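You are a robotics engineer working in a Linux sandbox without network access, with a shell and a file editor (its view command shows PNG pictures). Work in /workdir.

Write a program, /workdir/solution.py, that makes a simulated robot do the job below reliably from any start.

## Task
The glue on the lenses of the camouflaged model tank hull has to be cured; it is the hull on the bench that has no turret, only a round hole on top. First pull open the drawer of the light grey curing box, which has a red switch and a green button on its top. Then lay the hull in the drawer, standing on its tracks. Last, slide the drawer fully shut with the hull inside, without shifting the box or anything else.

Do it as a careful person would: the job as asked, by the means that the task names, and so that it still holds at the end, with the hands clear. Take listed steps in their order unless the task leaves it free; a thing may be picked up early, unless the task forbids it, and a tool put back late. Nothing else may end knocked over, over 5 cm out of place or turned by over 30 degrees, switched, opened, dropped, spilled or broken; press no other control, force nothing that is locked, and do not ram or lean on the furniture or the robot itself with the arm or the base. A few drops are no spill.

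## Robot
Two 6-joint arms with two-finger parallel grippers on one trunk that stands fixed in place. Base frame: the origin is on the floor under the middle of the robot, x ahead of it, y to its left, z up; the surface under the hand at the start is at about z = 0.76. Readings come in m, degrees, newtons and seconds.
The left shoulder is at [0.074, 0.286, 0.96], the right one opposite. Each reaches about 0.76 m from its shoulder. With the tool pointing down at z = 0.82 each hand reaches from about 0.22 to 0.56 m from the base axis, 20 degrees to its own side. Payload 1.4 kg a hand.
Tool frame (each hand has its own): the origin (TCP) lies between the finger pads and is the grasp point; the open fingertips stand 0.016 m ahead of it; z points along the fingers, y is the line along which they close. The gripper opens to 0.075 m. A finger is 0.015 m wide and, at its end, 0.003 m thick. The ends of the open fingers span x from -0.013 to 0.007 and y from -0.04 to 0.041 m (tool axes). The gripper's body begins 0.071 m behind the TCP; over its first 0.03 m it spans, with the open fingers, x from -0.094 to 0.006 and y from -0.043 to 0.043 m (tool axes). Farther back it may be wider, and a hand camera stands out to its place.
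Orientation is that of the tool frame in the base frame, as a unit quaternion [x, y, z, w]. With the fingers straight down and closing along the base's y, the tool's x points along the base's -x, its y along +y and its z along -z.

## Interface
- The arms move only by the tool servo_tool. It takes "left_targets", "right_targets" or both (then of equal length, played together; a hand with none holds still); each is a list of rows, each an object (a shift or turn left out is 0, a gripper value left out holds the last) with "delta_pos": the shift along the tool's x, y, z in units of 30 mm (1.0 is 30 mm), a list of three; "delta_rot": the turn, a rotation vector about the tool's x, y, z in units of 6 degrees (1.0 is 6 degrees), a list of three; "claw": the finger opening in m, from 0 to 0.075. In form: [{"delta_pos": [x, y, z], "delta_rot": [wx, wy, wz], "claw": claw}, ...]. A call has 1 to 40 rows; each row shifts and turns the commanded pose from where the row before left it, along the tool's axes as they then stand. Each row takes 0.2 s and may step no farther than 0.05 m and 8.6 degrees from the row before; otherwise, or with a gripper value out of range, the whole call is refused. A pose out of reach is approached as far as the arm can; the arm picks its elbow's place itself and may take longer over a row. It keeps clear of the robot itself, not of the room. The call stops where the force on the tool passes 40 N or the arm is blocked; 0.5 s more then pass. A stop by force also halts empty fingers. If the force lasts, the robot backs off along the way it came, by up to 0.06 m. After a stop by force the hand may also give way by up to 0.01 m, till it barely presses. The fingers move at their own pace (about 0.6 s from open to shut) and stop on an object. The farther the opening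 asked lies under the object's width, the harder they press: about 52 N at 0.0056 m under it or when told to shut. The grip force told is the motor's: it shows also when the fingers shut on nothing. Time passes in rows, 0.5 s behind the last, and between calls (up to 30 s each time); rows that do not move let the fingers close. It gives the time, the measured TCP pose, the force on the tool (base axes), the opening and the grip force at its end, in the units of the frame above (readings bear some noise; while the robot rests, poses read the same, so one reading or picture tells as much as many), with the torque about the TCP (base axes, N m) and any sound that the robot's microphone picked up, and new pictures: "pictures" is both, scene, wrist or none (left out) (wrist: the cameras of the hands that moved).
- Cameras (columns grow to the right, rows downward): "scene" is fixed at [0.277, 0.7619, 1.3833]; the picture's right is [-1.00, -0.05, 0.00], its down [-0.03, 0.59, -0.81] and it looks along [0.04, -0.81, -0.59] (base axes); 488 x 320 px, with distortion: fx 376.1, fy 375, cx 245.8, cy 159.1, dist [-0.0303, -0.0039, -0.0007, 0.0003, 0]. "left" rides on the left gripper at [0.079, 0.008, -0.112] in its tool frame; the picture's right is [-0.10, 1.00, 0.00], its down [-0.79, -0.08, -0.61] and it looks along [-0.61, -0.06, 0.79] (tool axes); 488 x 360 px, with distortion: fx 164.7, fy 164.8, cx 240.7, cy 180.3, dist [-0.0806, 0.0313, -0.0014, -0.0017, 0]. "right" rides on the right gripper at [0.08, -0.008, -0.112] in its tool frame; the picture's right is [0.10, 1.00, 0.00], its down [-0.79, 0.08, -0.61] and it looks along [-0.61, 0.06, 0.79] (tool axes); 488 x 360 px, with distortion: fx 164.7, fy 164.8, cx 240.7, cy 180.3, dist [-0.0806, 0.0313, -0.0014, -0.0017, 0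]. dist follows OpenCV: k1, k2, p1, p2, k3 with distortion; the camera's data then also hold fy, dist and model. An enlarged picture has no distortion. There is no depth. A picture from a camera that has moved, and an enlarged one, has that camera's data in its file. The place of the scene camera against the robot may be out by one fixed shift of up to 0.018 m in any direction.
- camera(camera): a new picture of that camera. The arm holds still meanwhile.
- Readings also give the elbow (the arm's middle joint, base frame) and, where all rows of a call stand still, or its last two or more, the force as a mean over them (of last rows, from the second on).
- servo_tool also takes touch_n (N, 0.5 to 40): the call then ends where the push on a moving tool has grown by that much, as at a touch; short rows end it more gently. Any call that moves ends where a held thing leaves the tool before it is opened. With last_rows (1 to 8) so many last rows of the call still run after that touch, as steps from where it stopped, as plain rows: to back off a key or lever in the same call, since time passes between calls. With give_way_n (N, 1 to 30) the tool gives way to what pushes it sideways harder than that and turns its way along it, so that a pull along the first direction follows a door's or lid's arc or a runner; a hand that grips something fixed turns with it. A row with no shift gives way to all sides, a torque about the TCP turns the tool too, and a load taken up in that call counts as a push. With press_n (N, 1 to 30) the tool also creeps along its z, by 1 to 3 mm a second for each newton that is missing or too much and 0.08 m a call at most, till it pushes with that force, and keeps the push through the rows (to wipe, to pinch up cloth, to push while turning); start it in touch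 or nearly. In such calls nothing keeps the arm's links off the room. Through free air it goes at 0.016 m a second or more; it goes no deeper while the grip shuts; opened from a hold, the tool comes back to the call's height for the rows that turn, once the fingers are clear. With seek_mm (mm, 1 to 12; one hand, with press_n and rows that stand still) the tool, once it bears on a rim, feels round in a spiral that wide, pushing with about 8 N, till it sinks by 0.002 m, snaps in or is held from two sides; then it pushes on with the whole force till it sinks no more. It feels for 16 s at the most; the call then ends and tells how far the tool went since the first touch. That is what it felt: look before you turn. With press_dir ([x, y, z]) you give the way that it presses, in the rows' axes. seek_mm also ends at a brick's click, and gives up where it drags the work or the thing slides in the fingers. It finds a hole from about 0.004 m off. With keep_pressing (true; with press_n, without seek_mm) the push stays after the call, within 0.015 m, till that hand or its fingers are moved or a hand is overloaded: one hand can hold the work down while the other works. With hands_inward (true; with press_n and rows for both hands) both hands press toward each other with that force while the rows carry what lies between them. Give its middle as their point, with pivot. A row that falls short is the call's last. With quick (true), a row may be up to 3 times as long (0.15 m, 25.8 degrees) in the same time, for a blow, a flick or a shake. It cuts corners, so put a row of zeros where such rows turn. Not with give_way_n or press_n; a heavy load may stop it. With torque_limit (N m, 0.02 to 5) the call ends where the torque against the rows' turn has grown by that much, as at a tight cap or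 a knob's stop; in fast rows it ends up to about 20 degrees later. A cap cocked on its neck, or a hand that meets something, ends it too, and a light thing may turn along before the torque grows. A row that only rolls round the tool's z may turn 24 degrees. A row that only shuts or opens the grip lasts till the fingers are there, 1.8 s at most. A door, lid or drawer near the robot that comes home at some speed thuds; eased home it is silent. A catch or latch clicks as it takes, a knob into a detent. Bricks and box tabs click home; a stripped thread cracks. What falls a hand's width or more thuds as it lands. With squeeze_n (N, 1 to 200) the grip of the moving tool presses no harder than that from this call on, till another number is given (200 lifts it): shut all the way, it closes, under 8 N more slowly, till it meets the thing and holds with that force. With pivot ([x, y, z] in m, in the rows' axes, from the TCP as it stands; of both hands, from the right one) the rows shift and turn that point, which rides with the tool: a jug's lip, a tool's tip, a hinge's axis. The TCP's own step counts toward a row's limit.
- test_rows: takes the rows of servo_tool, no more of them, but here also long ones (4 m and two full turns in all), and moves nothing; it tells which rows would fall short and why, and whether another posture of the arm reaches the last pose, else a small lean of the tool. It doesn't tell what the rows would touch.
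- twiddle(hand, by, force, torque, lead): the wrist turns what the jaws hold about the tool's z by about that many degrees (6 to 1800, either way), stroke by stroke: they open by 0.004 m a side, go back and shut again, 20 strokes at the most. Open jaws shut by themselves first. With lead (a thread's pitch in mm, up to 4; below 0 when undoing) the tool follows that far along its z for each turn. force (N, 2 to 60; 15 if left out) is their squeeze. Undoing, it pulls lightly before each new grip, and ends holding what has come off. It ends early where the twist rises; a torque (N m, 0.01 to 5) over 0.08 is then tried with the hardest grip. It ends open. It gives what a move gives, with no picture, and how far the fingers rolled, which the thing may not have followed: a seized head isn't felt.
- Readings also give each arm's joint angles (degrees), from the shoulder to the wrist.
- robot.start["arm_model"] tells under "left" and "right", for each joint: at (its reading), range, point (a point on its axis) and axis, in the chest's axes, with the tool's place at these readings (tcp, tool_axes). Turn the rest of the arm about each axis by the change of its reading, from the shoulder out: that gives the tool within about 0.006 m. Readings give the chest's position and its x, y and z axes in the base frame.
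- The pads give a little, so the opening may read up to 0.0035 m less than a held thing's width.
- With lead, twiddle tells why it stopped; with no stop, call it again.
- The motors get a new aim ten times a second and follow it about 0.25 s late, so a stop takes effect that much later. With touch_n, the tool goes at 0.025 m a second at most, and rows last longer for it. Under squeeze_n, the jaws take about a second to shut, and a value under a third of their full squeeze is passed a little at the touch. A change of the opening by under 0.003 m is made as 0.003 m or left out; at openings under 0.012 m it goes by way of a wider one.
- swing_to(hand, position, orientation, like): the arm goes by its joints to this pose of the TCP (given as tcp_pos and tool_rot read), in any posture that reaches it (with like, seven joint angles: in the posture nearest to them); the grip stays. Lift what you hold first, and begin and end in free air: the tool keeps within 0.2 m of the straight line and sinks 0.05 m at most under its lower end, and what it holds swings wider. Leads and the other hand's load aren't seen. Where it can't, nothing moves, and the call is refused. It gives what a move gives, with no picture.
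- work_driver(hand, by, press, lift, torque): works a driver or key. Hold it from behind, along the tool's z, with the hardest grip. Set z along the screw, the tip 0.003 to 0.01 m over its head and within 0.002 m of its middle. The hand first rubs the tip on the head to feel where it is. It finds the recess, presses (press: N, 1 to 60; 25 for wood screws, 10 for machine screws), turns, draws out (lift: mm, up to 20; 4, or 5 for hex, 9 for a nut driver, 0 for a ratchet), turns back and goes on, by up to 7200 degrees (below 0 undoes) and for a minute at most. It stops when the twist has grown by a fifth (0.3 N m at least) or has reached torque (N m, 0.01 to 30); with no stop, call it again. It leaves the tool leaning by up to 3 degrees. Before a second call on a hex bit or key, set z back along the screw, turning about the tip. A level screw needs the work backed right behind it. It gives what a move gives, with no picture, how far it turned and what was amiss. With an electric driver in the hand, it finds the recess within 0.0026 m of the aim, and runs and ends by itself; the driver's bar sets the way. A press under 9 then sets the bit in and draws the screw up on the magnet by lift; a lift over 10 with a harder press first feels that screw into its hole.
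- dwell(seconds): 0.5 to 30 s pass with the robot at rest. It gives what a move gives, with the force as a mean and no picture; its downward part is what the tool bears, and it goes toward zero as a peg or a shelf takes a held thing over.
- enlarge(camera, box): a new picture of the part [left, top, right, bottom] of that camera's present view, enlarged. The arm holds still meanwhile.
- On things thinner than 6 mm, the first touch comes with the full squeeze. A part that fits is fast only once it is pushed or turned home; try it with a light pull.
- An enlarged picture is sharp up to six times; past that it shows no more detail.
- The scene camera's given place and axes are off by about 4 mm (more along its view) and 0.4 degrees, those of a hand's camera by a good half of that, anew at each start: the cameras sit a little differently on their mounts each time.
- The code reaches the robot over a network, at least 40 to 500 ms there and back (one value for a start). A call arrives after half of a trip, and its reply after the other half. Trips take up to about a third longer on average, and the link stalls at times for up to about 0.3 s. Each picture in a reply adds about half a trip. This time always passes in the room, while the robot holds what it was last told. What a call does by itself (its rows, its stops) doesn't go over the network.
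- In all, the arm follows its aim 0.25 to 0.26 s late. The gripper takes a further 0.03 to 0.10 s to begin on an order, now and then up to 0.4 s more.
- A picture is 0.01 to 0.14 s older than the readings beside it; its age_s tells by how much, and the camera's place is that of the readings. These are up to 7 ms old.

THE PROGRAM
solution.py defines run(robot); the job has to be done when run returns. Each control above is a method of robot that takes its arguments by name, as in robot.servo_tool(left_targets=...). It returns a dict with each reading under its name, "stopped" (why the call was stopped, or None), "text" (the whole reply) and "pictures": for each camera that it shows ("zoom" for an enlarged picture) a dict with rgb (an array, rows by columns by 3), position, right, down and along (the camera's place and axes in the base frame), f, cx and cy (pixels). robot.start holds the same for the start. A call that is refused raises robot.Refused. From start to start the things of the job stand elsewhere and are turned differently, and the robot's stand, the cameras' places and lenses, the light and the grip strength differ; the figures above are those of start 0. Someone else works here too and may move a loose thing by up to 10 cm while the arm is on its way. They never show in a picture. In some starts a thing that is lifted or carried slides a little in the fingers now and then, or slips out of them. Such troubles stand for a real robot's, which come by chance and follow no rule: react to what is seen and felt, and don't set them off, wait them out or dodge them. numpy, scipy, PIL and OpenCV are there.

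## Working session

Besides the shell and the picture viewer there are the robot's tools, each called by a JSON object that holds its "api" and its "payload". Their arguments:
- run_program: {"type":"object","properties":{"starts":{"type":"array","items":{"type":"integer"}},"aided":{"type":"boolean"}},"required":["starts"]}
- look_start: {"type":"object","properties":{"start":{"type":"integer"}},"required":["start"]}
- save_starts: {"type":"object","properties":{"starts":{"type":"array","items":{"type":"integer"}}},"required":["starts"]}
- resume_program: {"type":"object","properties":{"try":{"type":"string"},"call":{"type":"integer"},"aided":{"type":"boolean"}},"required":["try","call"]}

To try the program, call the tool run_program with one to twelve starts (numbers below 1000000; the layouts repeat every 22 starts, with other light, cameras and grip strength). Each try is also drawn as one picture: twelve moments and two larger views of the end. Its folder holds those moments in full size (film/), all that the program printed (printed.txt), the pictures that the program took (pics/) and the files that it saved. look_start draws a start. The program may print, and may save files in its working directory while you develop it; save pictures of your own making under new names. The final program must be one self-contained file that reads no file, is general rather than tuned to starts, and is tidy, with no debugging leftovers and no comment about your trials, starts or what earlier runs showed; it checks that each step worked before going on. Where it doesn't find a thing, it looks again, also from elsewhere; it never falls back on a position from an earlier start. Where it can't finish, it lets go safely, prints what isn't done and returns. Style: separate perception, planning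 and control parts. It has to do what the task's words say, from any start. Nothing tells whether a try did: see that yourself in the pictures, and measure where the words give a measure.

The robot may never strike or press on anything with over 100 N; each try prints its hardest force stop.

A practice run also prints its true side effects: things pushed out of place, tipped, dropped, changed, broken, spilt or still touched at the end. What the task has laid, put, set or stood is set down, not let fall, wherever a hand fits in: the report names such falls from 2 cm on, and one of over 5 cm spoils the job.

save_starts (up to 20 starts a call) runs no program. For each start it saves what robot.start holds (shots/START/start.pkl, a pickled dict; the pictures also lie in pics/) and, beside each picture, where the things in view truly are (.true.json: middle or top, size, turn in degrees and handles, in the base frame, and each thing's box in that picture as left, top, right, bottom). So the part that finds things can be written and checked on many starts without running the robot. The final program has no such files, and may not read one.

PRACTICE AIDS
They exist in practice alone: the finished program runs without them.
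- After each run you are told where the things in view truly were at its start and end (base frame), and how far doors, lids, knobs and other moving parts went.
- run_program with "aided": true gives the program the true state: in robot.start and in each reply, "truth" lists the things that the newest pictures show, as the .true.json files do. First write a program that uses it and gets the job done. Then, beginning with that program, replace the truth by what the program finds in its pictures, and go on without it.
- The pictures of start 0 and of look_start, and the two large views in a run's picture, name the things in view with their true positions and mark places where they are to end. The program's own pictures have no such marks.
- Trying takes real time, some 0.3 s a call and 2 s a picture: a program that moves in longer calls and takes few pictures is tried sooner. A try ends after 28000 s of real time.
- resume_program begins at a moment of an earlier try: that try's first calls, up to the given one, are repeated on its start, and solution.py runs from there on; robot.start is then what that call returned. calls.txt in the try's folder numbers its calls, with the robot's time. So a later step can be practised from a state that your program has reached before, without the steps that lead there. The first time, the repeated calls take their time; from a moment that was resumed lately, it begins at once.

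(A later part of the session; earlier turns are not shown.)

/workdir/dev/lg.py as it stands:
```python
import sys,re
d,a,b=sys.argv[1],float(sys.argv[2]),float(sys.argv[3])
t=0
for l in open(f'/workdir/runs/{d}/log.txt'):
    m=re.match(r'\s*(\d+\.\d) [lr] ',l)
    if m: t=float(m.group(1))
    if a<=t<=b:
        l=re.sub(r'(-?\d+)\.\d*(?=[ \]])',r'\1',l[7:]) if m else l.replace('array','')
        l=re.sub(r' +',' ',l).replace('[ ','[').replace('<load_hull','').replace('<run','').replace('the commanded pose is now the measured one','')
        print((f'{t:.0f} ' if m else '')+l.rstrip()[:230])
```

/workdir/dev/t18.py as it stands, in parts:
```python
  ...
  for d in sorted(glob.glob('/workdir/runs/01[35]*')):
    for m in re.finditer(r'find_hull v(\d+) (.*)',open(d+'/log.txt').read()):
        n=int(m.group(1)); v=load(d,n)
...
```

View /workdir/runs/020_start1009/film.png

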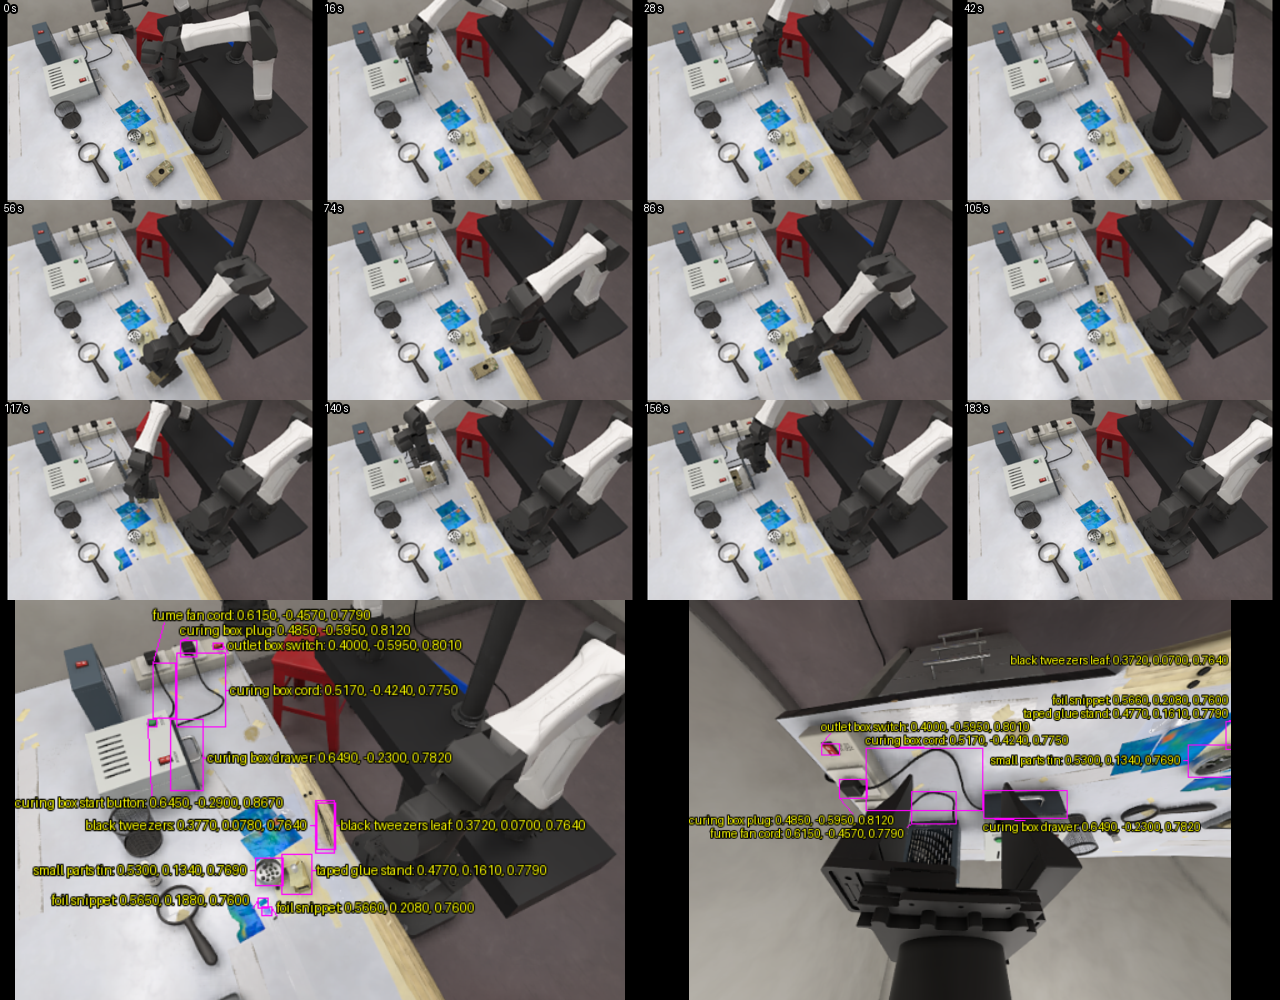

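{"api": "run_program", "payload": {"starts": [1014,1015,1016,1017,1018,1019,1020,1021]}}

```text
start 1014: the program ran to its end; ended at 167 s after 119 calls; force stops 0; side effects: none; picture: runs/021_start1014/film.png
truly, at the start (base frame, m): curing box drawer middle [0.599, -0.23, 0.782], slid to 0.0 (shut 0.0, open 0.15); model tank hull middle [0.497, 0.327, 0.771], turned -34.0 degrees; black tweezers leaf middle [0.322, 0.07, 0.764], turned to -0.0 degrees (shut 0.0, open 2.0); black tweezers middle [0.327, 0.078, 0.764], turned 82.0 degrees; model road wheel middle [0.33, -0.016, 0.762], turned 22.0 degrees; model road wheel middle [0.316, -0.018, 0.762], turned 50.0 degrees; taped glue stand middle [0.427, 0.161, 0.779], turned -97.0 degrees; holographic foil sheet middle [0.445, 0.059, 0.76], its own corners [[0.382, 0.085, 0.76], [0.399, 0.008, 0.765], [0.508, 0.032, 0.76], [0.491, 0.11, 0.76]], 100% lying open; small parts tin middle [0.48, 0.134, 0.769], turned -90.0 degrees; used foil sheet middle [0.46, -0.012, 0.76], its own corners [[0.409, 0.007, 0.76], [0.423, -0.051, 0.76], [0.51, -0.031, 0.76], [0.497, 0.028, 0.76]], 100% lying open; foil snippet middle [0.515, 0.188, 0.76], its own corners [[0.505, 0.192, 0.76], [0.507, 0.18, 0.76], [0.525, 0.184, 0.76], [0.523, 0.196, 0.76]], 100% lying open; foil snippet middle [0.516, 0.208, 0.76], its own corners [[0.508, 0.217, 0.76], [0.506, 0.201, 0.76], [0.524, 0.199, 0.76], [0.526, 0.215, 0.76]], 100% lying open; foil offcut middle [0.558, 0.201, 0.76], its own corners [[0.53, 0.241, 0.76], [0.539, 0.157, 0.76], [0.583, 0.161, 0.76], [0.585, 0.247, 0.76]], 100% lying open; curing box power switch middle [0.595, -0.165, 0.866], turned to 8.0 degrees (shut 8.0, open -8.0); curing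 box start button middle [0.595, -0.29, 0.867], slid to -0.0 (shut 0.0, open 0.004); magnifying glass middle [0.66, 0.175, 0.769], turned -78.0 degrees
truly, at the end (base frame, m): curing box drawer middle [0.599, -0.23, 0.782], slid to 0.0 (shut 0.0, open 0.15); model tank hull middle [0.617, -0.232, 0.783], turned -179.0 degrees; curing box cord middle [0.467, -0.424, 0.775]; curing box start button middle [0.595, -0.29, 0.867], slid to -0.0 (shut 0.0, open 0.004); taped glue stand middle [0.427, 0.161, 0.779], turned -97.0 degrees; outlet box switch middle [0.35, -0.595, 0.801], turned to -8.0 degrees (shut 8.0, open -8.0); curing box plug middle [0.435, -0.595, 0.812], turned 180.0 degrees; nearly empty bag of model parts middle [0.425, 0.554, 0.765]; fume fan cord middle [0.565, -0.457, 0.779]; foil snippet middle [0.516, 0.208, 0.76], its own corners [[0.508, 0.217, 0.76], [0.506, 0.201, 0.76], [0.524, 0.199, 0.76], [0.526, 0.215, 0.76]], 100% lying open; foil snippet middle [0.515, 0.188, 0.76], its own corners [[0.505, 0.192, 0.76], [0.507, 0.18, 0.76], [0.525, 0.184, 0.76], [0.523, 0.196, 0.76]], 100% lying open; curing box power switch middle [0.595, -0.165, 0.866], turned to 8.0 degrees (shut 8.0, open -8.0); small parts tin middle [0.48, 0.134, 0.769], turned -90.0 degrees; model road wheel middle [0.496, 0.142, 0.766], turned 87.0 degrees; foil offcut middle [0.558, 0.201, 0.76], its own corners [[0.53, 0.241, 0.76], [0.539, 0.157, 0.76], [0.583, 0.161, 0.76], [0.585, 0.247, 0.76]], 100% lying open; fume fan plug middle [0.54, -0.595, 0.812], turned 180.0 degrees
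truly, parts that move: curing box drawer slides from 0 (shut) to 150 (open) mm: 0 at the start, 0 to 142.5 on the way, 0 at the end; black tweezers leaf turns from 0 (shut) to 2 (open) degrees: -0 at the start, -0 to -0 on the way, -0 at the end; curing box power switch turns from 8 (shut) to -8 (open) degrees: 8 at the start, 8 to 8 on the way, 8 at the end; curing box start button slides from 0 (shut) to 4 (open) mm: -0 at the start, -0 to -0 on the way, -0 at the end; fume fan switch turns from 8 (shut) to -8 (open) degrees: 8 at the start, 8 to 8 on the way, 8 at the end; fan rotor turns from 0 (shut) to 360 (open) degrees: 0 at the start, 0 to 0 on the way, 0 at the end; outlet box switch turns from 8 (shut) to -8 (open) degrees: -8 at the start, -8 to -8 on the way, -8 at the end
Done: the hull stands in the shut drawer.

start 1015: the program ran to its end; ended at 185 s after 137 calls; force stops 0; side effects: none; picture: runs/021_start1015/film.png
truly, at the start (base frame, m): curing box drawer middle [0.549, -0.18, 0.782], slid to 0.0 (shut 0.0, open 0.15); model tank hull middle [0.463, 0.355, 0.771], turned 2.0 degrees; outlet box switch middle [0.3, -0.545, 0.801], turned to -8.0 degrees (shut 8.0, open -8.0); black tweezers middle [0.277, 0.128, 0.764], turned 82.0 degrees; black tweezers leaf middle [0.272, 0.12, 0.764], turned to -0.0 degrees (shut 0.0, open 2.0); curing box plug middle [0.385, -0.545, 0.812], turned 180.0 degrees; holographic foil sheet middle [0.395, 0.109, 0.76], its own corners [[0.332, 0.135, 0.76], [0.349, 0.058, 0.765], [0.458, 0.082, 0.76], [0.441, 0.16, 0.76]], 100% lying open; model road wheel middle [0.28, 0.034, 0.762], turned 22.0 degrees; taped glue stand middle [0.377, 0.211, 0.779], turned -97.0 degrees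; model road wheel middle [0.266, 0.032, 0.762], turned 50.0 degrees; small parts tin middle [0.43, 0.184, 0.769], turned -90.0 degrees; used foil sheet middle [0.41, 0.038, 0.76], its own corners [[0.359, 0.057, 0.76], [0.373, -0.001, 0.76], [0.46, 0.019, 0.76], [0.447, 0.078, 0.76]], 100% lying open; foil snippet middle [0.465, 0.238, 0.76], its own corners [[0.455, 0.242, 0.76], [0.457, 0.23, 0.76], [0.475, 0.234, 0.76], [0.473, 0.246, 0.76]], 100% lying open; curing box cord middle [0.417, -0.374, 0.775]; foil snippet middle [0.466, 0.258, 0.76], its own corners [[0.458, 0.267, 0.76], [0.456, 0.251, 0.76], [0.474, 0.249, 0.76], [0.476, 0.265, 0.76]], 100% lying open; fume fan plug middle [0.49, -0.545, 0.812], turned 180.0 degrees
truly, at the end (base frame, m): curing box drawer middle [0.549, -0.18, 0.782], slid to 0.0 (shut 0.0, open 0.15); model tank hull middle [0.576, -0.183, 0.783], turned 180.0 degrees; curing box cord middle [0.417, -0.374, 0.775]; taped glue stand middle [0.377, 0.211, 0.779], turned -97.0 degrees; curing box plug middle [0.385, -0.545, 0.812], turned 180.0 degrees; model stowage box middle [0.455, 0.28, 0.761], turned 20.0 degrees; outlet box switch middle [0.3, -0.545, 0.801], turned to -8.0 degrees (shut 8.0, open -8.0); fume fan cord middle [0.515, -0.407, 0.779]; foil snippet middle [0.466, 0.258, 0.76], its own corners [[0.458, 0.267, 0.76], [0.456, 0.251, 0.76], [0.474, 0.249, 0.76], [0.476, 0.265, 0.76]], 100% lying open; foil snippet middle [0.465, 0.238, 0.76], its own corners [[0.455, 0.242, 0.76], [0.457, 0.23, 0.76], [0.475, 0.234, 0.76], [0.473, 0.246, 0.76]], 100% lying open; small parts tin middle [0.43, 0.184, 0.769], turned -90.0 degrees; fume fan plug middle [0.49, -0.545, 0.812], turned 180.0 degrees; foil offcut middle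 [0.508, 0.251, 0.76], its own corners [[0.48, 0.291, 0.76], [0.489, 0.207, 0.76], [0.533, 0.211, 0.76], [0.535, 0.297, 0.76]], 100% lying open; black tweezers middle [0.277, 0.128, 0.764], turned 82.0 degrees; black tweezers leaf middle [0.272, 0.12, 0.764], turned to -0.0 degrees (shut 0.0, open 2.0); curing box power switch middle [0.545, -0.115, 0.866], turned to 8.0 degrees (shut 8.0, open -8.0)
truly, parts that move: curing box drawer slides from 0 (shut) to 150 (open) mm: 0 at the start, 0 to 143.5 on the way, 0 at the end; outlet box switch turns from 8 (shut) to -8 (open) degrees: -8 at the start, -8 to -8 on the way, -8 at the end; black tweezers leaf turns from 0 (shut) to 2 (open) degrees: -0 at the start, -0 to -0 on the way, -0 at the end; curing box start button slides from 0 (shut) to 4 (open) mm: -0 at the start, -0 to -0 on the way, -0 at the end; curing box power switch turns from 8 (shut) to -8 (open) degrees: 8 at the start, 8 to 8 on the way, 8 at the end; fume fan switch turns from 8 (shut) to -8 (open) degrees: 8 at the start, 8 to 8 on the way, 8 at the end; fan rotor turns from 0 (shut) to 360 (open) degrees: 0 at the start, 0 to 0 on the way, 0 at the end
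Moving the hull: the right hand stopped: stopped in row 6 (right hand): the held thing left the tool; the commanded pose is now the measured one.
Done: the hull stands in the shut drawer.

start 1016: the program ran to its end; ended at 166 s after 116 calls; force stops 0; side effects: none; picture: runs/021_start1016/film.png
truly, at the start (base frame, m): curing box drawer middle [0.649, -0.28, 0.782], slid to 0.0 (shut 0.0, open 0.15); model tank hull middle [0.405, 0.294, 0.771], turned 174.0 degrees; black tweezers leaf middle [0.372, 0.02, 0.764], turned to -0.0 degrees (shut 0.0, open 2.0); black tweezers middle [0.377, 0.028, 0.764], turned 82.0 degrees; taped glue stand middle [0.477, 0.111, 0.779], turned -97.0 degrees; holographic foil sheet middle [0.495, 0.009, 0.76], its own corners [[0.432, 0.035, 0.76], [0.449, -0.042, 0.765], [0.558, -0.018, 0.76], [0.541, 0.06, 0.76]], 100% lying open; used foil sheet middle [0.51, -0.062, 0.76], its own corners [[0.459, -0.043, 0.76], [0.473, -0.101, 0.76], [0.56, -0.081, 0.76], [0.547, -0.022, 0.76]], 100% lying open; small parts tin middle [0.53, 0.084, 0.769], turned -90.0 degrees; curing box cord middle [0.517, -0.474, 0.775]; curing box power switch middle [0.645, -0.215, 0.866], turned to 8.0 degrees (shut 8.0, open -8.0); curing box start button middle [0.645, -0.34, 0.867], slid to -0.0 (shut 0.0, open 0.004); foil snippet middle [0.565, 0.138, 0.76], its own corners [[0.555, 0.142, 0.76], [0.557, 0.13, 0.76], [0.575, 0.134, 0.76], [0.573, 0.146, 0.76]], 100% lying open; foil snippet middle [0.566, 0.158, 0.76], its own corners [[0.558, 0.167, 0.76], [0.556, 0.151, 0.76], [0.574, 0.149, 0.76], [0.576, 0.165, 0.76]], 100% lying open; foil offcut middle [0.608, 0.151, 0.76], its own corners [[0.58, 0.191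, 0.76], [0.589, 0.107, 0.76], [0.633, 0.111, 0.76], [0.635, 0.197, 0.76]], 100% lying open; curing box middle [0.7, -0.28, 0.812], turned -90.0 degrees; outlet box switch middle [0.4, -0.645, 0.801], turned to -8.0 degrees (shut 8.0, open -8.0)
truly, at the end (base frame, m): curing box drawer middle [0.649, -0.28, 0.782], slid to 0.0 (shut 0.0, open 0.15); model tank hull middle [0.676, -0.281, 0.783], turned -179.0 degrees; curing box cord middle [0.517, -0.474, 0.775]; curing box start button middle [0.645, -0.34, 0.867], slid to -0.0 (shut 0.0, open 0.004); taped glue stand middle [0.477, 0.111, 0.779], turned -97.0 degrees; curing box power switch middle [0.645, -0.215, 0.866], turned to 8.0 degrees (shut 8.0, open -8.0); outlet box switch middle [0.4, -0.645, 0.801], turned to -8.0 degrees (shut 8.0, open -8.0); model road wheel middle [0.366, -0.068, 0.762], turned 50.0 degrees; model road wheel middle [0.38, -0.066, 0.762], turned 22.0 degrees; foil snippet middle [0.566, 0.158, 0.76], its own corners [[0.558, 0.167, 0.76], [0.556, 0.151, 0.76], [0.574, 0.149, 0.76], [0.576, 0.165, 0.76]], 100% lying open; curing box plug middle [0.485, -0.645, 0.812], turned 180.0 degrees; fume fan cord middle [0.615, -0.507, 0.779]; foil snippet middle [0.565, 0.138, 0.76], its own corners [[0.555, 0.142, 0.76], [0.557, 0.13, 0.76], [0.575, 0.134, 0.76], [0.573, 0.146, 0.76]], 100% lying open; small parts tin middle [0.53, 0.084, 0.769], turned -90.0 degrees; black tweezers leaf middle [0.372, 0.02, 0.764], turned to -0.0 degrees (shut 0.0, open 2.0); black tweezers middle [0.377, 0.028, 0.764], turned 82.0 degrees
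truly, parts that move: curing box drawer slides from 0 (shut) to 150 (open) mm: 0 at the start, 0 to 143.8 on the way, 0 at the end; black tweezers leaf turns from 0 (shut) to 2 (open) degrees: -0 at the start, -0 to -0 on the way, -0 at the end; curing box power switch turns from 8 (shut) to -8 (open) degrees: 8 at the start, 8 to 8 on the way, 8 at the end; curing box start button slides from 0 (shut) to 4 (open) mm: -0 at the start, -0 to -0 on the way, -0 at the end; outlet box switch turns from 8 (shut) to -8 (open) degrees: -8 at the start, -8 to -8 on the way, -8 at the end; fume fan switch turns from 8 (shut) to -8 (open) degrees: 8 at the start, 8 to 8 on the way, 8 at the end; fan rotor turns from 0 (shut) to 360 (open) degrees: 0 at the start, 0 to 0 on the way, 0 at the end; top bench pedestal drawer slides from 0 (shut) to 455 (open) mm: 0 at the start, 0 to 0 on the way, 0 at the end
Done: the hull stands in the shut drawer.

start 1017: the program ran to its end; ended at 157 s after 113 calls; force stops 0; side effects: none; picture: runs/021_start1017/film.png
truly, at the start (base frame, m): curing box drawer middle [0.549, -0.23, 0.782], slid to 0.0 (shut 0.0, open 0.15); model tank hull middle [0.29, 0.328, 0.772], turned -157.0 degrees; black tweezers middle [0.277, 0.078, 0.764], turned 82.0 degrees; black tweezers leaf middle [0.272, 0.07, 0.764], turned to -0.0 degrees (shut 0.0, open 2.0); clear backing film middle [0.338, 0.004, 0.76], its own corners [[0.321, 0.026, 0.76], [0.334, -0.023, 0.76], [0.355, -0.017, 0.76], [0.342, 0.031, 0.76]], 100% lying open; holographic foil sheet middle [0.395, 0.059, 0.76], its own corners [[0.332, 0.085, 0.76], [0.349, 0.008, 0.765], [0.458, 0.032, 0.76], [0.441, 0.11, 0.76]], 100% lying open; taped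 glue stand middle [0.377, 0.161, 0.779], turned -97.0 degrees; model road wheel middle [0.28, -0.016, 0.762], turned 22.0 degrees; model road wheel middle [0.266, -0.018, 0.762], turned 50.0 degrees; small parts tin middle [0.43, 0.134, 0.769], turned -90.0 degrees; used foil sheet middle [0.41, -0.012, 0.76], its own corners [[0.359, 0.007, 0.76], [0.373, -0.051, 0.76], [0.46, -0.031, 0.76], [0.447, 0.028, 0.76]], 100% lying open; foil snippet middle [0.465, 0.188, 0.76], its own corners [[0.455, 0.192, 0.76], [0.457, 0.18, 0.76], [0.475, 0.184, 0.76], [0.473, 0.196, 0.76]], 100% lying open; curing box start button middle [0.545, -0.29, 0.867], slid to -0.0 (shut 0.0, open 0.004); curing box power switch middle [0.545, -0.165, 0.866], turned to 8.0 degrees (shut 8.0, open -8.0); foil snippet middle [0.466, 0.208, 0.76], its own corners [[0.458, 0.217, 0.76], [0.456, 0.201, 0.76], [0.474, 0.199, 0.76], [0.476, 0.215, 0.76]], 100% lying open; curing box cord middle [0.417, -0.424, 0.775]
truly, at the end (base frame, m): curing box drawer middle [0.549, -0.23, 0.782], slid to 0.0 (shut 0.0, open 0.15); model tank hull middle [0.57, -0.233, 0.783], turned -179.0 degrees; curing box cord middle [0.417, -0.424, 0.775]; curing box start button middle [0.545, -0.29, 0.867], slid to -0.0 (shut 0.0, open 0.004); taped glue stand middle [0.377, 0.161, 0.779], turned -97.0 degrees; fume fan cord middle [0.515, -0.457, 0.779]; foil snippet middle [0.466, 0.208, 0.76], its own corners [[0.458, 0.217, 0.76], [0.456, 0.201, 0.76], [0.474, 0.199, 0.76], [0.476, 0.215, 0.76]], 100% lying open; curing box power switch middle [0.545, -0.165, 0.866], turned to 8.0 degrees (shut 8.0, open -8.0); curing box plug middle [0.385, -0.595, 0.812], turned 180.0 degrees; nearly empty bag of model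 parts middle [0.375, 0.554, 0.765]; foil snippet middle [0.465, 0.188, 0.76], its own corners [[0.455, 0.192, 0.76], [0.457, 0.18, 0.76], [0.475, 0.184, 0.76], [0.473, 0.196, 0.76]], 100% lying open; outlet box switch middle [0.3, -0.595, 0.801], turned to -8.0 degrees (shut 8.0, open -8.0); foil offcut middle [0.508, 0.201, 0.76], its own corners [[0.48, 0.241, 0.76], [0.489, 0.157, 0.76], [0.533, 0.161, 0.76], [0.535, 0.247, 0.76]], 100% lying open; model road wheel middle [0.446, 0.142, 0.766], turned 87.0 degrees; small parts tin middle [0.43, 0.134, 0.769], turned -90.0 degrees; curing box middle [0.6, -0.23, 0.812], turned -90.0 degrees
truly, parts that move: curing box drawer slides from 0 (shut) to 150 (open) mm: 0 at the start, 0 to 146.5 on the way, 0 at the end; black tweezers leaf turns from 0 (shut) to 2 (open) degrees: -0 at the start, -0 to -0 on the way, -0 at the end; curing box start button slides from 0 (shut) to 4 (open) mm: -0 at the start, -0 to -0 on the way, -0 at the end; curing box power switch turns from 8 (shut) to -8 (open) degrees: 8 at the start, 8 to 8 on the way, 8 at the end; fume fan switch turns from 8 (shut) to -8 (open) degrees: 8 at the start, 8 to 8 on the way, 8 at the end; outlet box switch turns from 8 (shut) to -8 (open) degrees: -8 at the start, -8 to -8 on the way, -8 at the end
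Done: the hull stands in the shut drawer.

start 1018: the program ran to its end; ended at 161 s after 116 calls; force stops 0; side effects: none; picture: runs/021_start1018/film.png
truly, at the start (base frame, m): curing box drawer middle [0.599, -0.23, 0.782], slid to 0.0 (shut 0.0, open 0.15); model tank hull middle [0.554, 0.311, 0.771], turned -10.0 degrees; drawer top [0.631, -0.23, 0.769], turned -90.0 degrees; black tweezers leaf middle [0.322, 0.07, 0.764], turned to -0.0 degrees (shut 0.0, open 2.0); black tweezers middle [0.327, 0.078, 0.764], turned 82.0 degrees; holographic foil sheet middle [0.445, 0.059, 0.76], its own corners [[0.382, 0.085, 0.76], [0.399, 0.008, 0.765], [0.508, 0.032, 0.76], [0.491, 0.11, 0.76]], 100% lying open; taped glue stand middle [0.427, 0.161, 0.779], turned -97.0 degrees; used foil sheet middle [0.46, -0.012, 0.76], its own corners [[0.409, 0.007, 0.76], [0.423, -0.051, 0.76], [0.51, -0.031, 0.76], [0.497, 0.028, 0.76]], 100% lying open; small parts tin middle [0.48, 0.134, 0.769], turned -90.0 degrees; curing box start button middle [0.595, -0.29, 0.867], slid to -0.0 (shut 0.0, open 0.004); curing box power switch middle [0.595, -0.165, 0.866], turned to 8.0 degrees (shut 8.0, open -8.0); curing box cord middle [0.467, -0.424, 0.775]; foil snippet middle [0.515, 0.188, 0.76], its own corners [[0.505, 0.192, 0.76], [0.507, 0.18, 0.76], [0.525, 0.184, 0.76], [0.523, 0.196, 0.76]], 100% lying open; foil snippet middle [0.516, 0.208, 0.76], its own corners [[0.508, 0.217, 0.76], [0.506, 0.201, 0.76], [0.524, 0.199, 0.76], [0.526, 0.215, 0.76]], 100% lying open; curing box middle [0.65, -0.23, 0.812], turned -90.0 degrees; foil offcut middle [0.558, 0.201, 0.76], its own corners [[0.53, 0.241, 0.76], [0.539, 0.157, 0.76],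 [0.583, 0.161, 0.76], [0.585, 0.247, 0.76]], 100% lying open
truly, at the end (base frame, m): curing box drawer middle [0.599, -0.23, 0.782], slid to 0.0 (shut 0.0, open 0.15); model tank hull middle [0.625, -0.233, 0.783], turned 180.0 degrees; curing box cord middle [0.467, -0.424, 0.775]; curing box start button middle [0.595, -0.29, 0.867], slid to -0.0 (shut 0.0, open 0.004); taped glue stand middle [0.427, 0.161, 0.779], turned -97.0 degrees; outlet box switch middle [0.35, -0.595, 0.801], turned to -8.0 degrees (shut 8.0, open -8.0); curing box plug middle [0.435, -0.595, 0.812], turned 180.0 degrees; nearly empty bag of model parts middle [0.425, 0.554, 0.765]; foil snippet middle [0.516, 0.208, 0.76], its own corners [[0.508, 0.217, 0.76], [0.506, 0.201, 0.76], [0.524, 0.199, 0.76], [0.526, 0.215, 0.76]], 100% lying open; fume fan cord middle [0.565, -0.457, 0.779]; foil snippet middle [0.515, 0.188, 0.76], its own corners [[0.505, 0.192, 0.76], [0.507, 0.18, 0.76], [0.525, 0.184, 0.76], [0.523, 0.196, 0.76]], 100% lying open; curing box power switch middle [0.595, -0.165, 0.866], turned to 8.0 degrees (shut 8.0, open -8.0); small parts tin middle [0.48, 0.134, 0.769], turned -90.0 degrees; model road wheel middle [0.496, 0.142, 0.766], turned 87.0 degrees; foil offcut middle [0.558, 0.201, 0.76], its own corners [[0.53, 0.241, 0.76], [0.539, 0.157, 0.76], [0.583, 0.161, 0.76], [0.585, 0.247, 0.76]], 100% lying open; black tweezers leaf middle [0.322, 0.07, 0.764], turned to -0.0 degrees (shut 0.0, open 2.0)
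truly, parts that move: curing box drawer slides from 0 (shut) to 150 (open) mm: 0 at the start, 0 to 145.2 on the way, 0 at the end; black tweezers leaf turns from 0 (shut) to 2 (open) degrees: -0 at the start, -0 to -0 on the way, -0 at the end; curing box start button slides from 0 (shut) to 4 (open) mm: -0 at the start, -0 to -0 on the way, -0 at the end; curing box power switch turns from 8 (shut) to -8 (open) degrees: 8 at the start, 8 to 8 on the way, 8 at the end; fume fan switch turns from 8 (shut) to -8 (open) degrees: 8 at the start, 8 to 8 on the way, 8 at the end; fan rotor turns from 0 (shut) to 360 (open) degrees: 0 at the start, 0 to 0 on the way, 0 at the end; outlet box switch turns from 8 (shut) to -8 (open) degrees: -8 at the start, -8 to -8 on the way, -8 at the end
Done: the hull stands in the shut drawer.

start 1019: the program ran to its end; ended at 172 s after 118 calls; force stops 0; side effects: none; picture: runs/021_start1019/film.png
truly, at the start (base frame, m): curing box drawer middle [0.649, -0.23, 0.782], slid to 0.0 (shut 0.0, open 0.15); model tank hull middle [0.502, 0.272, 0.771], turned 15.0 degrees; black tweezers leaf middle [0.372, 0.07, 0.764], turned to -0.0 degrees (shut 0.0, open 2.0); black tweezers middle [0.377, 0.078, 0.764], turned 82.0 degrees; model road wheel middle [0.366, -0.018, 0.762], turned 50.0 degrees; model road wheel middle [0.38, -0.016, 0.762], turned 22.0 degrees; taped glue stand middle [0.477, 0.161, 0.779], turned -97.0 degrees; holographic foil sheet middle [0.495, 0.059, 0.76], its own corners [[0.432, 0.085, 0.76], [0.449, 0.008, 0.765], [0.558, 0.032, 0.76], [0.541, 0.11, 0.76]], 100% lying open; small parts tin middle [0.53, 0.134, 0.769], turned -90.0 degrees; used foil sheet middle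 [0.51, -0.012, 0.76], its own corners [[0.459, 0.007, 0.76], [0.473, -0.051, 0.76], [0.56, -0.031, 0.76], [0.547, 0.028, 0.76]], 100% lying open; foil snippet middle [0.565, 0.188, 0.76], its own corners [[0.555, 0.192, 0.76], [0.557, 0.18, 0.76], [0.575, 0.184, 0.76], [0.573, 0.196, 0.76]], 100% lying open; curing box power switch middle [0.645, -0.165, 0.866], turned to 8.0 degrees (shut 8.0, open -8.0); curing box cord middle [0.517, -0.424, 0.775]; foil snippet middle [0.566, 0.208, 0.76], its own corners [[0.558, 0.217, 0.76], [0.556, 0.201, 0.76], [0.574, 0.199, 0.76], [0.576, 0.215, 0.76]], 100% lying open; curing box start button middle [0.645, -0.29, 0.867], slid to -0.0 (shut 0.0, open 0.004); foil offcut middle [0.608, 0.201, 0.76], its own corners [[0.58, 0.241, 0.76], [0.589, 0.157, 0.76], [0.633, 0.161, 0.76], [0.635, 0.247, 0.76]], 100% lying open
truly, at the end (base frame, m): curing box drawer middle [0.649, -0.23, 0.782], slid to 0.0 (shut 0.0, open 0.15); model tank hull middle [0.675, -0.235, 0.783], turned 0.0 degrees; curing box cord middle [0.517, -0.424, 0.775]; outlet box switch middle [0.4, -0.595, 0.801], turned to -8.0 degrees (shut 8.0, open -8.0); taped glue stand middle [0.477, 0.161, 0.779], turned -97.0 degrees; curing box plug middle [0.485, -0.595, 0.812], turned 180.0 degrees; curing box start button middle [0.645, -0.29, 0.867], slid to -0.0 (shut 0.0, open 0.004); foil snippet middle [0.566, 0.208, 0.76], its own corners [[0.558, 0.217, 0.76], [0.556, 0.201, 0.76], [0.574, 0.199, 0.76], [0.576, 0.215, 0.76]], 100% lying open; fume fan cord middle [0.615, -0.457, 0.779]; black tweezers leaf middle [0.372, 0.07, 0.764], turned to -0.0 degrees (shut 0.0, open 2.0); black tweezers middle [0.377, 0.078, 0.764], turned 82.0 degrees; foil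 snippet middle [0.565, 0.188, 0.76], its own corners [[0.555, 0.192, 0.76], [0.557, 0.18, 0.76], [0.575, 0.184, 0.76], [0.573, 0.196, 0.76]], 100% lying open; small parts tin middle [0.53, 0.134, 0.769], turned -90.0 degrees; curing box power switch middle [0.645, -0.165, 0.866], turned to 8.0 degrees (shut 8.0, open -8.0); foil offcut middle [0.608, 0.201, 0.76], its own corners [[0.58, 0.241, 0.76], [0.589, 0.157, 0.76], [0.633, 0.161, 0.76], [0.635, 0.247, 0.76]], 100% lying open; fume fan plug middle [0.59, -0.595, 0.812], turned 180.0 degrees
truly, parts that move: curing box drawer slides from 0 (shut) to 150 (open) mm: 0 at the start, 0 to 149 on the way, 0 at the end; black tweezers leaf turns from 0 (shut) to 2 (open) degrees: -0 at the start, -0 to -0 on the way, -0 at the end; curing box power switch turns from 8 (shut) to -8 (open) degrees: 8 at the start, 8 to 8 on the way, 8 at the end; curing box start button slides from 0 (shut) to 4 (open) mm: -0 at the start, -0 to -0 on the way, -0 at the end; fume fan switch turns from 8 (shut) to -8 (open) degrees: 8 at the start, 8 to 8 on the way, 8 at the end; fan rotor turns from 0 (shut) to 360 (open) degrees: 0 at the start, 0 to 0 on the way, 0 at the end; top bench pedestal drawer slides from 0 (shut) to 455 (open) mm: 0 at the start, 0 to 0 on the way, 0 at the end; outlet box switch turns from 8 (shut) to -8 (open) degrees: -8 at the start, -8 to -8 on the way, -8 at the end
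Done: the hull stands in the shut drawer.

start 1020: the program ran to its end; ended at 177 s after 112 calls; force stops 0; side effects: none; picture: runs/021_start1020/film.png
truly, at the start (base frame, m): curing box drawer middle [0.599, -0.23, 0.782], slid to 0.0 (shut 0.0, open 0.15); model tank hull middle [0.558, 0.315, 0.771], turned -3.0 degrees; black tweezers leaf middle [0.322, 0.07, 0.764], turned to -0.0 degrees (shut 0.0, open 2.0); black tweezers middle [0.327, 0.078, 0.764], turned 82.0 degrees; model road wheel middle [0.33, -0.016, 0.762], turned 22.0 degrees; model road wheel middle [0.316, -0.018, 0.762], turned 50.0 degrees; taped glue stand middle [0.427, 0.161, 0.779], turned -97.0 degrees; holographic foil sheet middle [0.445, 0.059, 0.76], its own corners [[0.382, 0.085, 0.76], [0.399, 0.008, 0.765], [0.508, 0.032, 0.76], [0.491, 0.11, 0.76]], 100% lying open; small parts tin middle [0.48, 0.134, 0.769], turned -90.0 degrees; used foil sheet middle [0.46, -0.012, 0.76], its own corners [[0.409, 0.007, 0.76], [0.423, -0.051, 0.76], [0.51, -0.031, 0.76], [0.497, 0.028, 0.76]], 100% lying open; foil snippet middle [0.515, 0.188, 0.76], its own corners [[0.505, 0.192, 0.76], [0.507, 0.18, 0.76], [0.525, 0.184, 0.76], [0.523, 0.196, 0.76]], 100% lying open; curing box power switch middle [0.595, -0.165, 0.866], turned to 8.0 degrees (shut 8.0, open -8.0); curing box start button middle [0.595, -0.29, 0.867], slid to -0.0 (shut 0.0, open 0.004); foil snippet middle [0.516, 0.208, 0.76], its own corners [[0.508, 0.217, 0.76], [0.506, 0.201, 0.76], [0.524, 0.199, 0.76], [0.526, 0.215, 0.76]], 100% lying open; curing box cord middle [0.467, -0.424, 0.775]; foil offcut middle [0.558, 0.201, 0.76], its own corners [[0.53, 0.241, 0.76], [0.539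, 0.157, 0.76], [0.583, 0.161, 0.76], [0.585, 0.247, 0.76]], 100% lying open
truly, at the end (base frame, m): curing box drawer middle [0.599, -0.23, 0.782], slid to 0.0 (shut 0.0, open 0.15); model tank hull middle [0.619, -0.232, 0.783], turned 180.0 degrees; curing box cord middle [0.467, -0.424, 0.775]; curing box start button middle [0.595, -0.29, 0.867], slid to -0.0 (shut 0.0, open 0.004); taped glue stand middle [0.427, 0.161, 0.779], turned -97.0 degrees; outlet box switch middle [0.35, -0.595, 0.801], turned to -8.0 degrees (shut 8.0, open -8.0); model stowage box middle [0.505, 0.23, 0.761], turned 20.0 degrees; curing box plug middle [0.435, -0.595, 0.812], turned 180.0 degrees; nearly empty bag of model parts middle [0.425, 0.554, 0.765]; fume fan cord middle [0.565, -0.457, 0.779]; foil snippet middle [0.516, 0.208, 0.76], its own corners [[0.508, 0.217, 0.76], [0.506, 0.201, 0.76], [0.524, 0.199, 0.76], [0.526, 0.215, 0.76]], 100% lying open; foil snippet middle [0.515, 0.188, 0.76], its own corners [[0.505, 0.192, 0.76], [0.507, 0.18, 0.76], [0.525, 0.184, 0.76], [0.523, 0.196, 0.76]], 100% lying open; curing box power switch middle [0.595, -0.165, 0.866], turned to 8.0 degrees (shut 8.0, open -8.0); small parts tin middle [0.48, 0.134, 0.769], turned -90.0 degrees; foil offcut middle [0.558, 0.201, 0.76], its own corners [[0.53, 0.241, 0.76], [0.539, 0.157, 0.76], [0.583, 0.161, 0.76], [0.585, 0.247, 0.76]], 100% lying open; fume fan plug middle [0.54, -0.595, 0.812], turned 180.0 degrees
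truly, parts that move: curing box drawer slides from 0 (shut) to 150 (open) mm: 0 at the start, 0 to 146.4 on the way, 0 at the end; black tweezers leaf turns from 0 (shut) to 2 (open) degrees: -0 at the start, -0 to -0 on the way, -0 at the end; curing box power switch turns from 8 (shut) to -8 (open) degrees: 8 at the start, 8 to 8 on the way, 8 at the end; curing box start button slides from 0 (shut) to 4 (open) mm: -0 at the start, -0 to -0 on the way, -0 at the end; fume fan switch turns from 8 (shut) to -8 (open) degrees: 8 at the start, 8 to 8 on the way, 8 at the end; fan rotor turns from 0 (shut) to 360 (open) degrees: 0 at the start, 0 to 0 on the way, 0 at the end; outlet box switch turns from 8 (shut) to -8 (open) degrees: -8 at the start, -8 to -8 on the way, -8 at the end
Done: the hull stands in the shut drawer.

start 1021: the program ran to its end; ended at 157 s after 113 calls; force stops 0; side effects: none; picture: runs/021_start1021/film.png
truly, at the start (base frame, m): curing box drawer middle [0.549, -0.23, 0.782], slid to 0.0 (shut 0.0, open 0.15); model tank hull middle [0.345, 0.304, 0.771], turned 101.0 degrees; black tweezers middle [0.277, 0.078, 0.764], turned 82.0 degrees; black tweezers leaf middle [0.272, 0.07, 0.764], turned to -0.0 degrees (shut 0.0, open 2.0); model road wheel middle [0.28, -0.016, 0.762], turned 22.0 degrees; model road wheel middle [0.266, -0.018, 0.762], turned 50.0 degrees; holographic foil sheet middle [0.395, 0.059, 0.76], its own corners [[0.332, 0.085, 0.76], [0.349, 0.008, 0.765], [0.458, 0.032, 0.76], [0.441, 0.11, 0.76]], 100% lying open; taped glue stand middle [0.377, 0.161, 0.779], turned -97.0 degrees; used foil sheet middle [0.41, -0.012, 0.76], its own corners [[0.359, 0.007, 0.76], [0.373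, -0.051, 0.76], [0.46, -0.031, 0.76], [0.447, 0.028, 0.76]], 100% lying open; small parts tin middle [0.43, 0.134, 0.769], turned -90.0 degrees; curing box start button middle [0.545, -0.29, 0.867], slid to -0.0 (shut 0.0, open 0.004); curing box power switch middle [0.545, -0.165, 0.866], turned to 8.0 degrees (shut 8.0, open -8.0); curing box cord middle [0.417, -0.424, 0.775]; foil snippet middle [0.465, 0.188, 0.76], its own corners [[0.455, 0.192, 0.76], [0.457, 0.18, 0.76], [0.475, 0.184, 0.76], [0.473, 0.196, 0.76]], 100% lying open; foil snippet middle [0.466, 0.208, 0.76], its own corners [[0.458, 0.217, 0.76], [0.456, 0.201, 0.76], [0.474, 0.199, 0.76], [0.476, 0.215, 0.76]], 100% lying open; curing box middle [0.6, -0.23, 0.812], turned -90.0 degrees
truly, at the end (base frame, m): curing box drawer middle [0.549, -0.23, 0.782], slid to 0.0 (shut 0.0, open 0.15); model tank hull middle [0.57, -0.231, 0.783], turned 1.0 degrees; curing box cord middle [0.417, -0.424, 0.775]; curing box start button middle [0.545, -0.29, 0.867], slid to -0.0 (shut 0.0, open 0.004); glue needle middle [0.379, 0.159, 0.795], turned -90.0 degrees; taped glue stand middle [0.377, 0.161, 0.779], turned -97.0 degrees; fume fan cord middle [0.515, -0.457, 0.779]; foil snippet middle [0.466, 0.208, 0.76], its own corners [[0.458, 0.217, 0.76], [0.456, 0.201, 0.76], [0.474, 0.199, 0.76], [0.476, 0.215, 0.76]], 100% lying open; curing box plug middle [0.385, -0.595, 0.812], turned 180.0 degrees; curing box power switch middle [0.545, -0.165, 0.866], turned to 8.0 degrees (shut 8.0, open -8.0); foil snippet middle [0.465, 0.188, 0.76], its own corners [[0.455, 0.192, 0.76], [0.457, 0.18, 0.76], [0.475, 0.184, 0.76], [0.473, 0.196, 0.76]], 100% lying open; outlet box switch middle [0.3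, -0.595, 0.801], turned to -8.0 degrees (shut 8.0, open -8.0); nearly empty bag of model parts middle [0.375, 0.554, 0.765]; foil offcut middle [0.508, 0.201, 0.76], its own corners [[0.48, 0.241, 0.76], [0.489, 0.157, 0.76], [0.533, 0.161, 0.76], [0.535, 0.247, 0.76]], 100% lying open; small parts tin middle [0.43, 0.134, 0.769], turned -90.0 degrees; model road wheel middle [0.446, 0.142, 0.766], turned 87.0 degrees
truly, parts that move: curing box drawer slides from 0 (shut) to 150 (open) mm: 0 at the start, 0 to 143.9 on the way, 0 at the end; black tweezers leaf turns from 0 (shut) to 2 (open) degrees: -0 at the start, -0 to -0 on the way, -0 at the end; curing box start button slides from 0 (shut) to 4 (open) mm: -0 at the start, -0 to -0 on the way, -0 at the end; curing box power switch turns from 8 (shut) to -8 (open) degrees: 8 at the start, 8 to 8 on the way, 8 at the end; fume fan switch turns from 8 (shut) to -8 (open) degrees: 8 at the start, 8 to 8 on the way, 8 at the end; fan rotor turns from 0 (shut) to 360 (open) degrees: 0 at the start, 0 to 0 on the way, 0 at the end; outlet box switch turns from 8 (shut) to -8 (open) degrees: -8 at the start, -8 to -8 on the way, -8 at the end
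Done: the hull stands in the shut drawer.
```

```bash
cd /workdir/runs && for d in 01[0-5]_* 01[89]_* 02*; do if [ -f $d/log.txt ]; then grep -H "left the tool" $d/log.txt | sed -E 's/err \[[^]]*\]//; s/att \[[^]]*\]//; s/F \[[^]]*\]//; s/: the held thing.*//; s/\/log.txt//' | cut -c1-170; fi; done; echo; grep -h "Moving\|Opening\|Shutting\|Not done" 01[0-59]_*/printed.txt 018_*/printed.txt 02*/printed.txt | sed -E 's/row [0-9]+/row N/' | sort | uniq -c
```

```text
011_start114:  83.2 l [450.7 309.2 845.4]    gap 20.5 carry<stage<load_hull<run stopped in row 5 (left hand)
012_start118: 170.2 r [ 415.7 -122.1  815.6]    gap 39.4 carry<pick<lay_in_tray<load_hull stopped in row 4 (right hand)
012_start121: 288.0 l [484.8 -62.5 838.2]    gap 33.6 carry<pick<stage<load_hull stopped in row 6 (left hand)
013_start121:  73.1 l [423.1 222.1 856.6]    gap 29.6 carry<stage<load_hull<run stopped in row 5 (left hand)
013_start125:  83.5 l [483.6 420.1 824.2]    gap 14.5 carry<pick<stage<load_hull stopped in row 6 (left hand)
015_start126: 119.3 r [298.9 -69.3 819.6]    gap 26.6 carry<pick<lay_in_tray<load_hull stopped in row 5 (right hand)
015_start128: 148.1 r [486.7   3.  820.6]    gap 33.5 carry<lay_in_tray<load_hull<run stopped in row 6 (right hand)
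018_start122: 130.1 r [417.  -73.2 835. ]    gap 16.6 carry<_carry<pick<lay_in_tray stopped in row 6 (right hand)
018_start122: 215.2 r [ 530.2 -267.1  822.6]    gap 26.6 carry<_carry<lay_in_tray<load_hull stopped in row 4 (right hand)
018_start127:  71.3 l [454.5 335.8 820.6]    gap 21.2 carry<_carry<pick<stage stopped in row 5 (left hand)
018_start127: 104.5 l [446.4 334.7 831.7]    gap 16.8 carry<_carry<pick<stage stopped in row 6 (left hand)
018_start127: 233.6 r [ 525.7 -157.8  837.9]    gap 21.5 carry<_carry<pick<lay_in_tray stopped in row 6 (right hand)
018_start129: 109.5 r [483.7 -52.9 845.4]    gap 37.8 carry<_carry<lay_in_tray<load_hull stopped in row 4 (right hand)
018_start129: 182.3 r [520.1 -57.6 838.2]    gap 33.5 carry<_carry<lay_in_tray<load_hull stopped in row 4 (right hand)
020_start1009:  62.0 l [482.9 318.4 831.1]    gap 26.1 carry<pick<stage<load_hull stopped in row 6 (left hand)
021_start1015: 105.0 r [308.2 -17.6 822.9]    gap 33.8 carry<pick<lay_in_tray<load_hull stopped in row 6 (right hand)

      1 Moving the hull: something is in the left hand's way.
      3 Moving the hull: the fingers met something on their way down.
      2 Moving the hull: the hull is not where it was seen.
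      4 Moving the hull: the hull slipped (hook).
      7 Moving the hull: the left hand stopped: stopped in row N (left hand): the held thing left the tool; the commanded pose is now the measured one.
      4 Moving the hull: the right hand fell short of its aim.
      1 Moving the hull: the right hand stopped: stopped in row N (right hand): the arm was blocked (hand on something outside); the commanded pose is now the measured one.
     11 Moving the hull: the right hand stopped: stopped in row N (right hand): the held thing left the tool; the commanded pose is now the measured one.
      1 Not done: lay the hull in it, shut the drawer (the hull did not get into the drawer).
      1 Not done: lay the hull in it, shut the drawer (the hull was not found upright and within reach).
```

```bash
cd /workdir && cat src/y_hook.py; python dev/lg.py 020_start1009 55 105 | grep -v "shift<\|settle<" | cut -c1-170
```

```text
# ---- development only: let the hull fall on the way into the tray ----
_carry0 = Job.carry
_hook = {'done': False}
def _carry(hand, position, tool, pace=0.02):
    if hand.side == 'right' and not _hook['done'] and hand.box.over_tray(position) and not hand.box.over_tray(hand.position):
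        _hook['done'] = True
        y0 = hand.box.local(hand.position)[1]
        want = 0.06 + 0.045 * ((abs(hand.robot.start['left_tcp_pos'][0]) * 7919) % 1)
        f = 1 - want / abs(y0)
        hand.move(hand.position + f * (position - hand.position), tool, pace)
        _log('HOOK at', hand.box.local(hand.position) * 1000)
        hand.grip(0.06)
        hand.grip(0.0, squeeze_n=25)
        if hand.holds_hull: hand.grip(0.06); hand.shift(0.03 * UP); hand.grip(0.0, squeeze_n=25)
        raise Interrupted('the hull slipped (hook)')
    _carry0(hand, position, tool, pace)
Job.carry = staticmethod(_carry)
56 l [487 319 773] err [-0 -0 0] att [14 26 0 ] F [-1 -0 2] gap 75 touch_down<pick<stage
 find_hull v10 (([482.4, 318.4, 781. ]), 13, 0) 2.2/0.77
 find_hull v10 (([482.5, 318.5, 781. ]), 13, 0) 2.3/0.77
 grip 0.0 -> 49.5 22.2 [487.5 319.6 773. ]
62 l [482 318 831] err [-4 -1 -11] att [13 24 0] F [-1 0 -1] gap 26 carry<pick<stage stopped in row 6 (left hand): the held thing left the tool;  ['stopped in row 6 (left
 grip 0.018 -> 18.0 0.1 [482.8 318.5 831. ]
68 l [342 350 985] err [6 1 5] att [10 16 0] F [2 -0 1 ] gap 18 fly<rest<make_way_for<view_from
69 r [405 -235 1044] err [-3 0 -1] att [3 34 0] F [1 -0 0] gap 74 fly<view_from<study_box<locate_box
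 find_box v11 [706.7 -215.1 760.5] head 3.9 travel 0.0
 fit_box v11 [708.9 -215.3 759.6] head 2.6 travel 151.1 tilt [0.1 0.1] score 134 panel 0.95
73 r [340 -348 982] err [5 0 2] att [-10 16 -0] F [-0 1 0] gap 74 fly<rest<make_way_for<view_from
74 l [404 309 915] err [-7 -0 0] att [1 17 -0] F [3 1 1] gap 18 fly<view_from<study_hull<locate_hull
 grip 0.075 -> 75.1 0.1 [407. 309.5 915.6]
 find_hull v12 (([472., 308., 781.]), 0, 0) 1.9/0.84
 find_hull v12 (([472., 308., 781.]), 0, 0) 1.9/0.84
 grasp ((0, 0, 0), 26, 0.075, 0) of 420
 grasp ((0, 0, 0), 26, 0.075, 0) of 420
77 l [474 307 862] err [2 -0 5 ] att [0 26 -0 ] F [-5 0 0] gap 75 hover_over<pick<stage
 find_hull v13 (([472., 313., 781.]), 0, 0) 2.3/0.84
 find_hull v13 (([472., 313., 781.]), 0, 0) 2.4/0.84
 grasp ((0, 0, 0), 26, 0.075, 0) of 1
82 l [472 312 773 ] err [0 -0 0] att [-0 26 -0] F [-0 0 2] gap 75 touch_down<pick<stage
 find_hull v14 (([466.3, 314. , 781. ]), 4, 0) 2.4/0.79
 find_hull v14 (([466.3, 313.9, 781. ]), 4, 0) 2.4/0.79
 grip 0.0 -> 49.5 22.3 [472.4 311.9 773.1]
87 l [465 310 827] err [-7 -1 -15 ] att [-0 23 -0] F [-0 0 -3] gap 49 carry<pick<stage
 find_hull v15 (([477.3, 311.6, 827.9]), 0, 0) 2.2/0.89
89 l [427 271 853] err [3 0 5] att [-4 26 0] F [5 -1 -1 ] gap 49 carry<stage
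93 l [429 -39 852] err [5 3 4] att [-104 25 1] F [-8 7 -1] gap 49 carry<stage
96 l [424 -45 779] err [0 -3 6] att [-105 26 0 ] F [3 -1 3] gap 49 touch_down<set_down<stage
 grip 0.075 -> 74.5 0.0 [424.8 -46.5 779.1]
```

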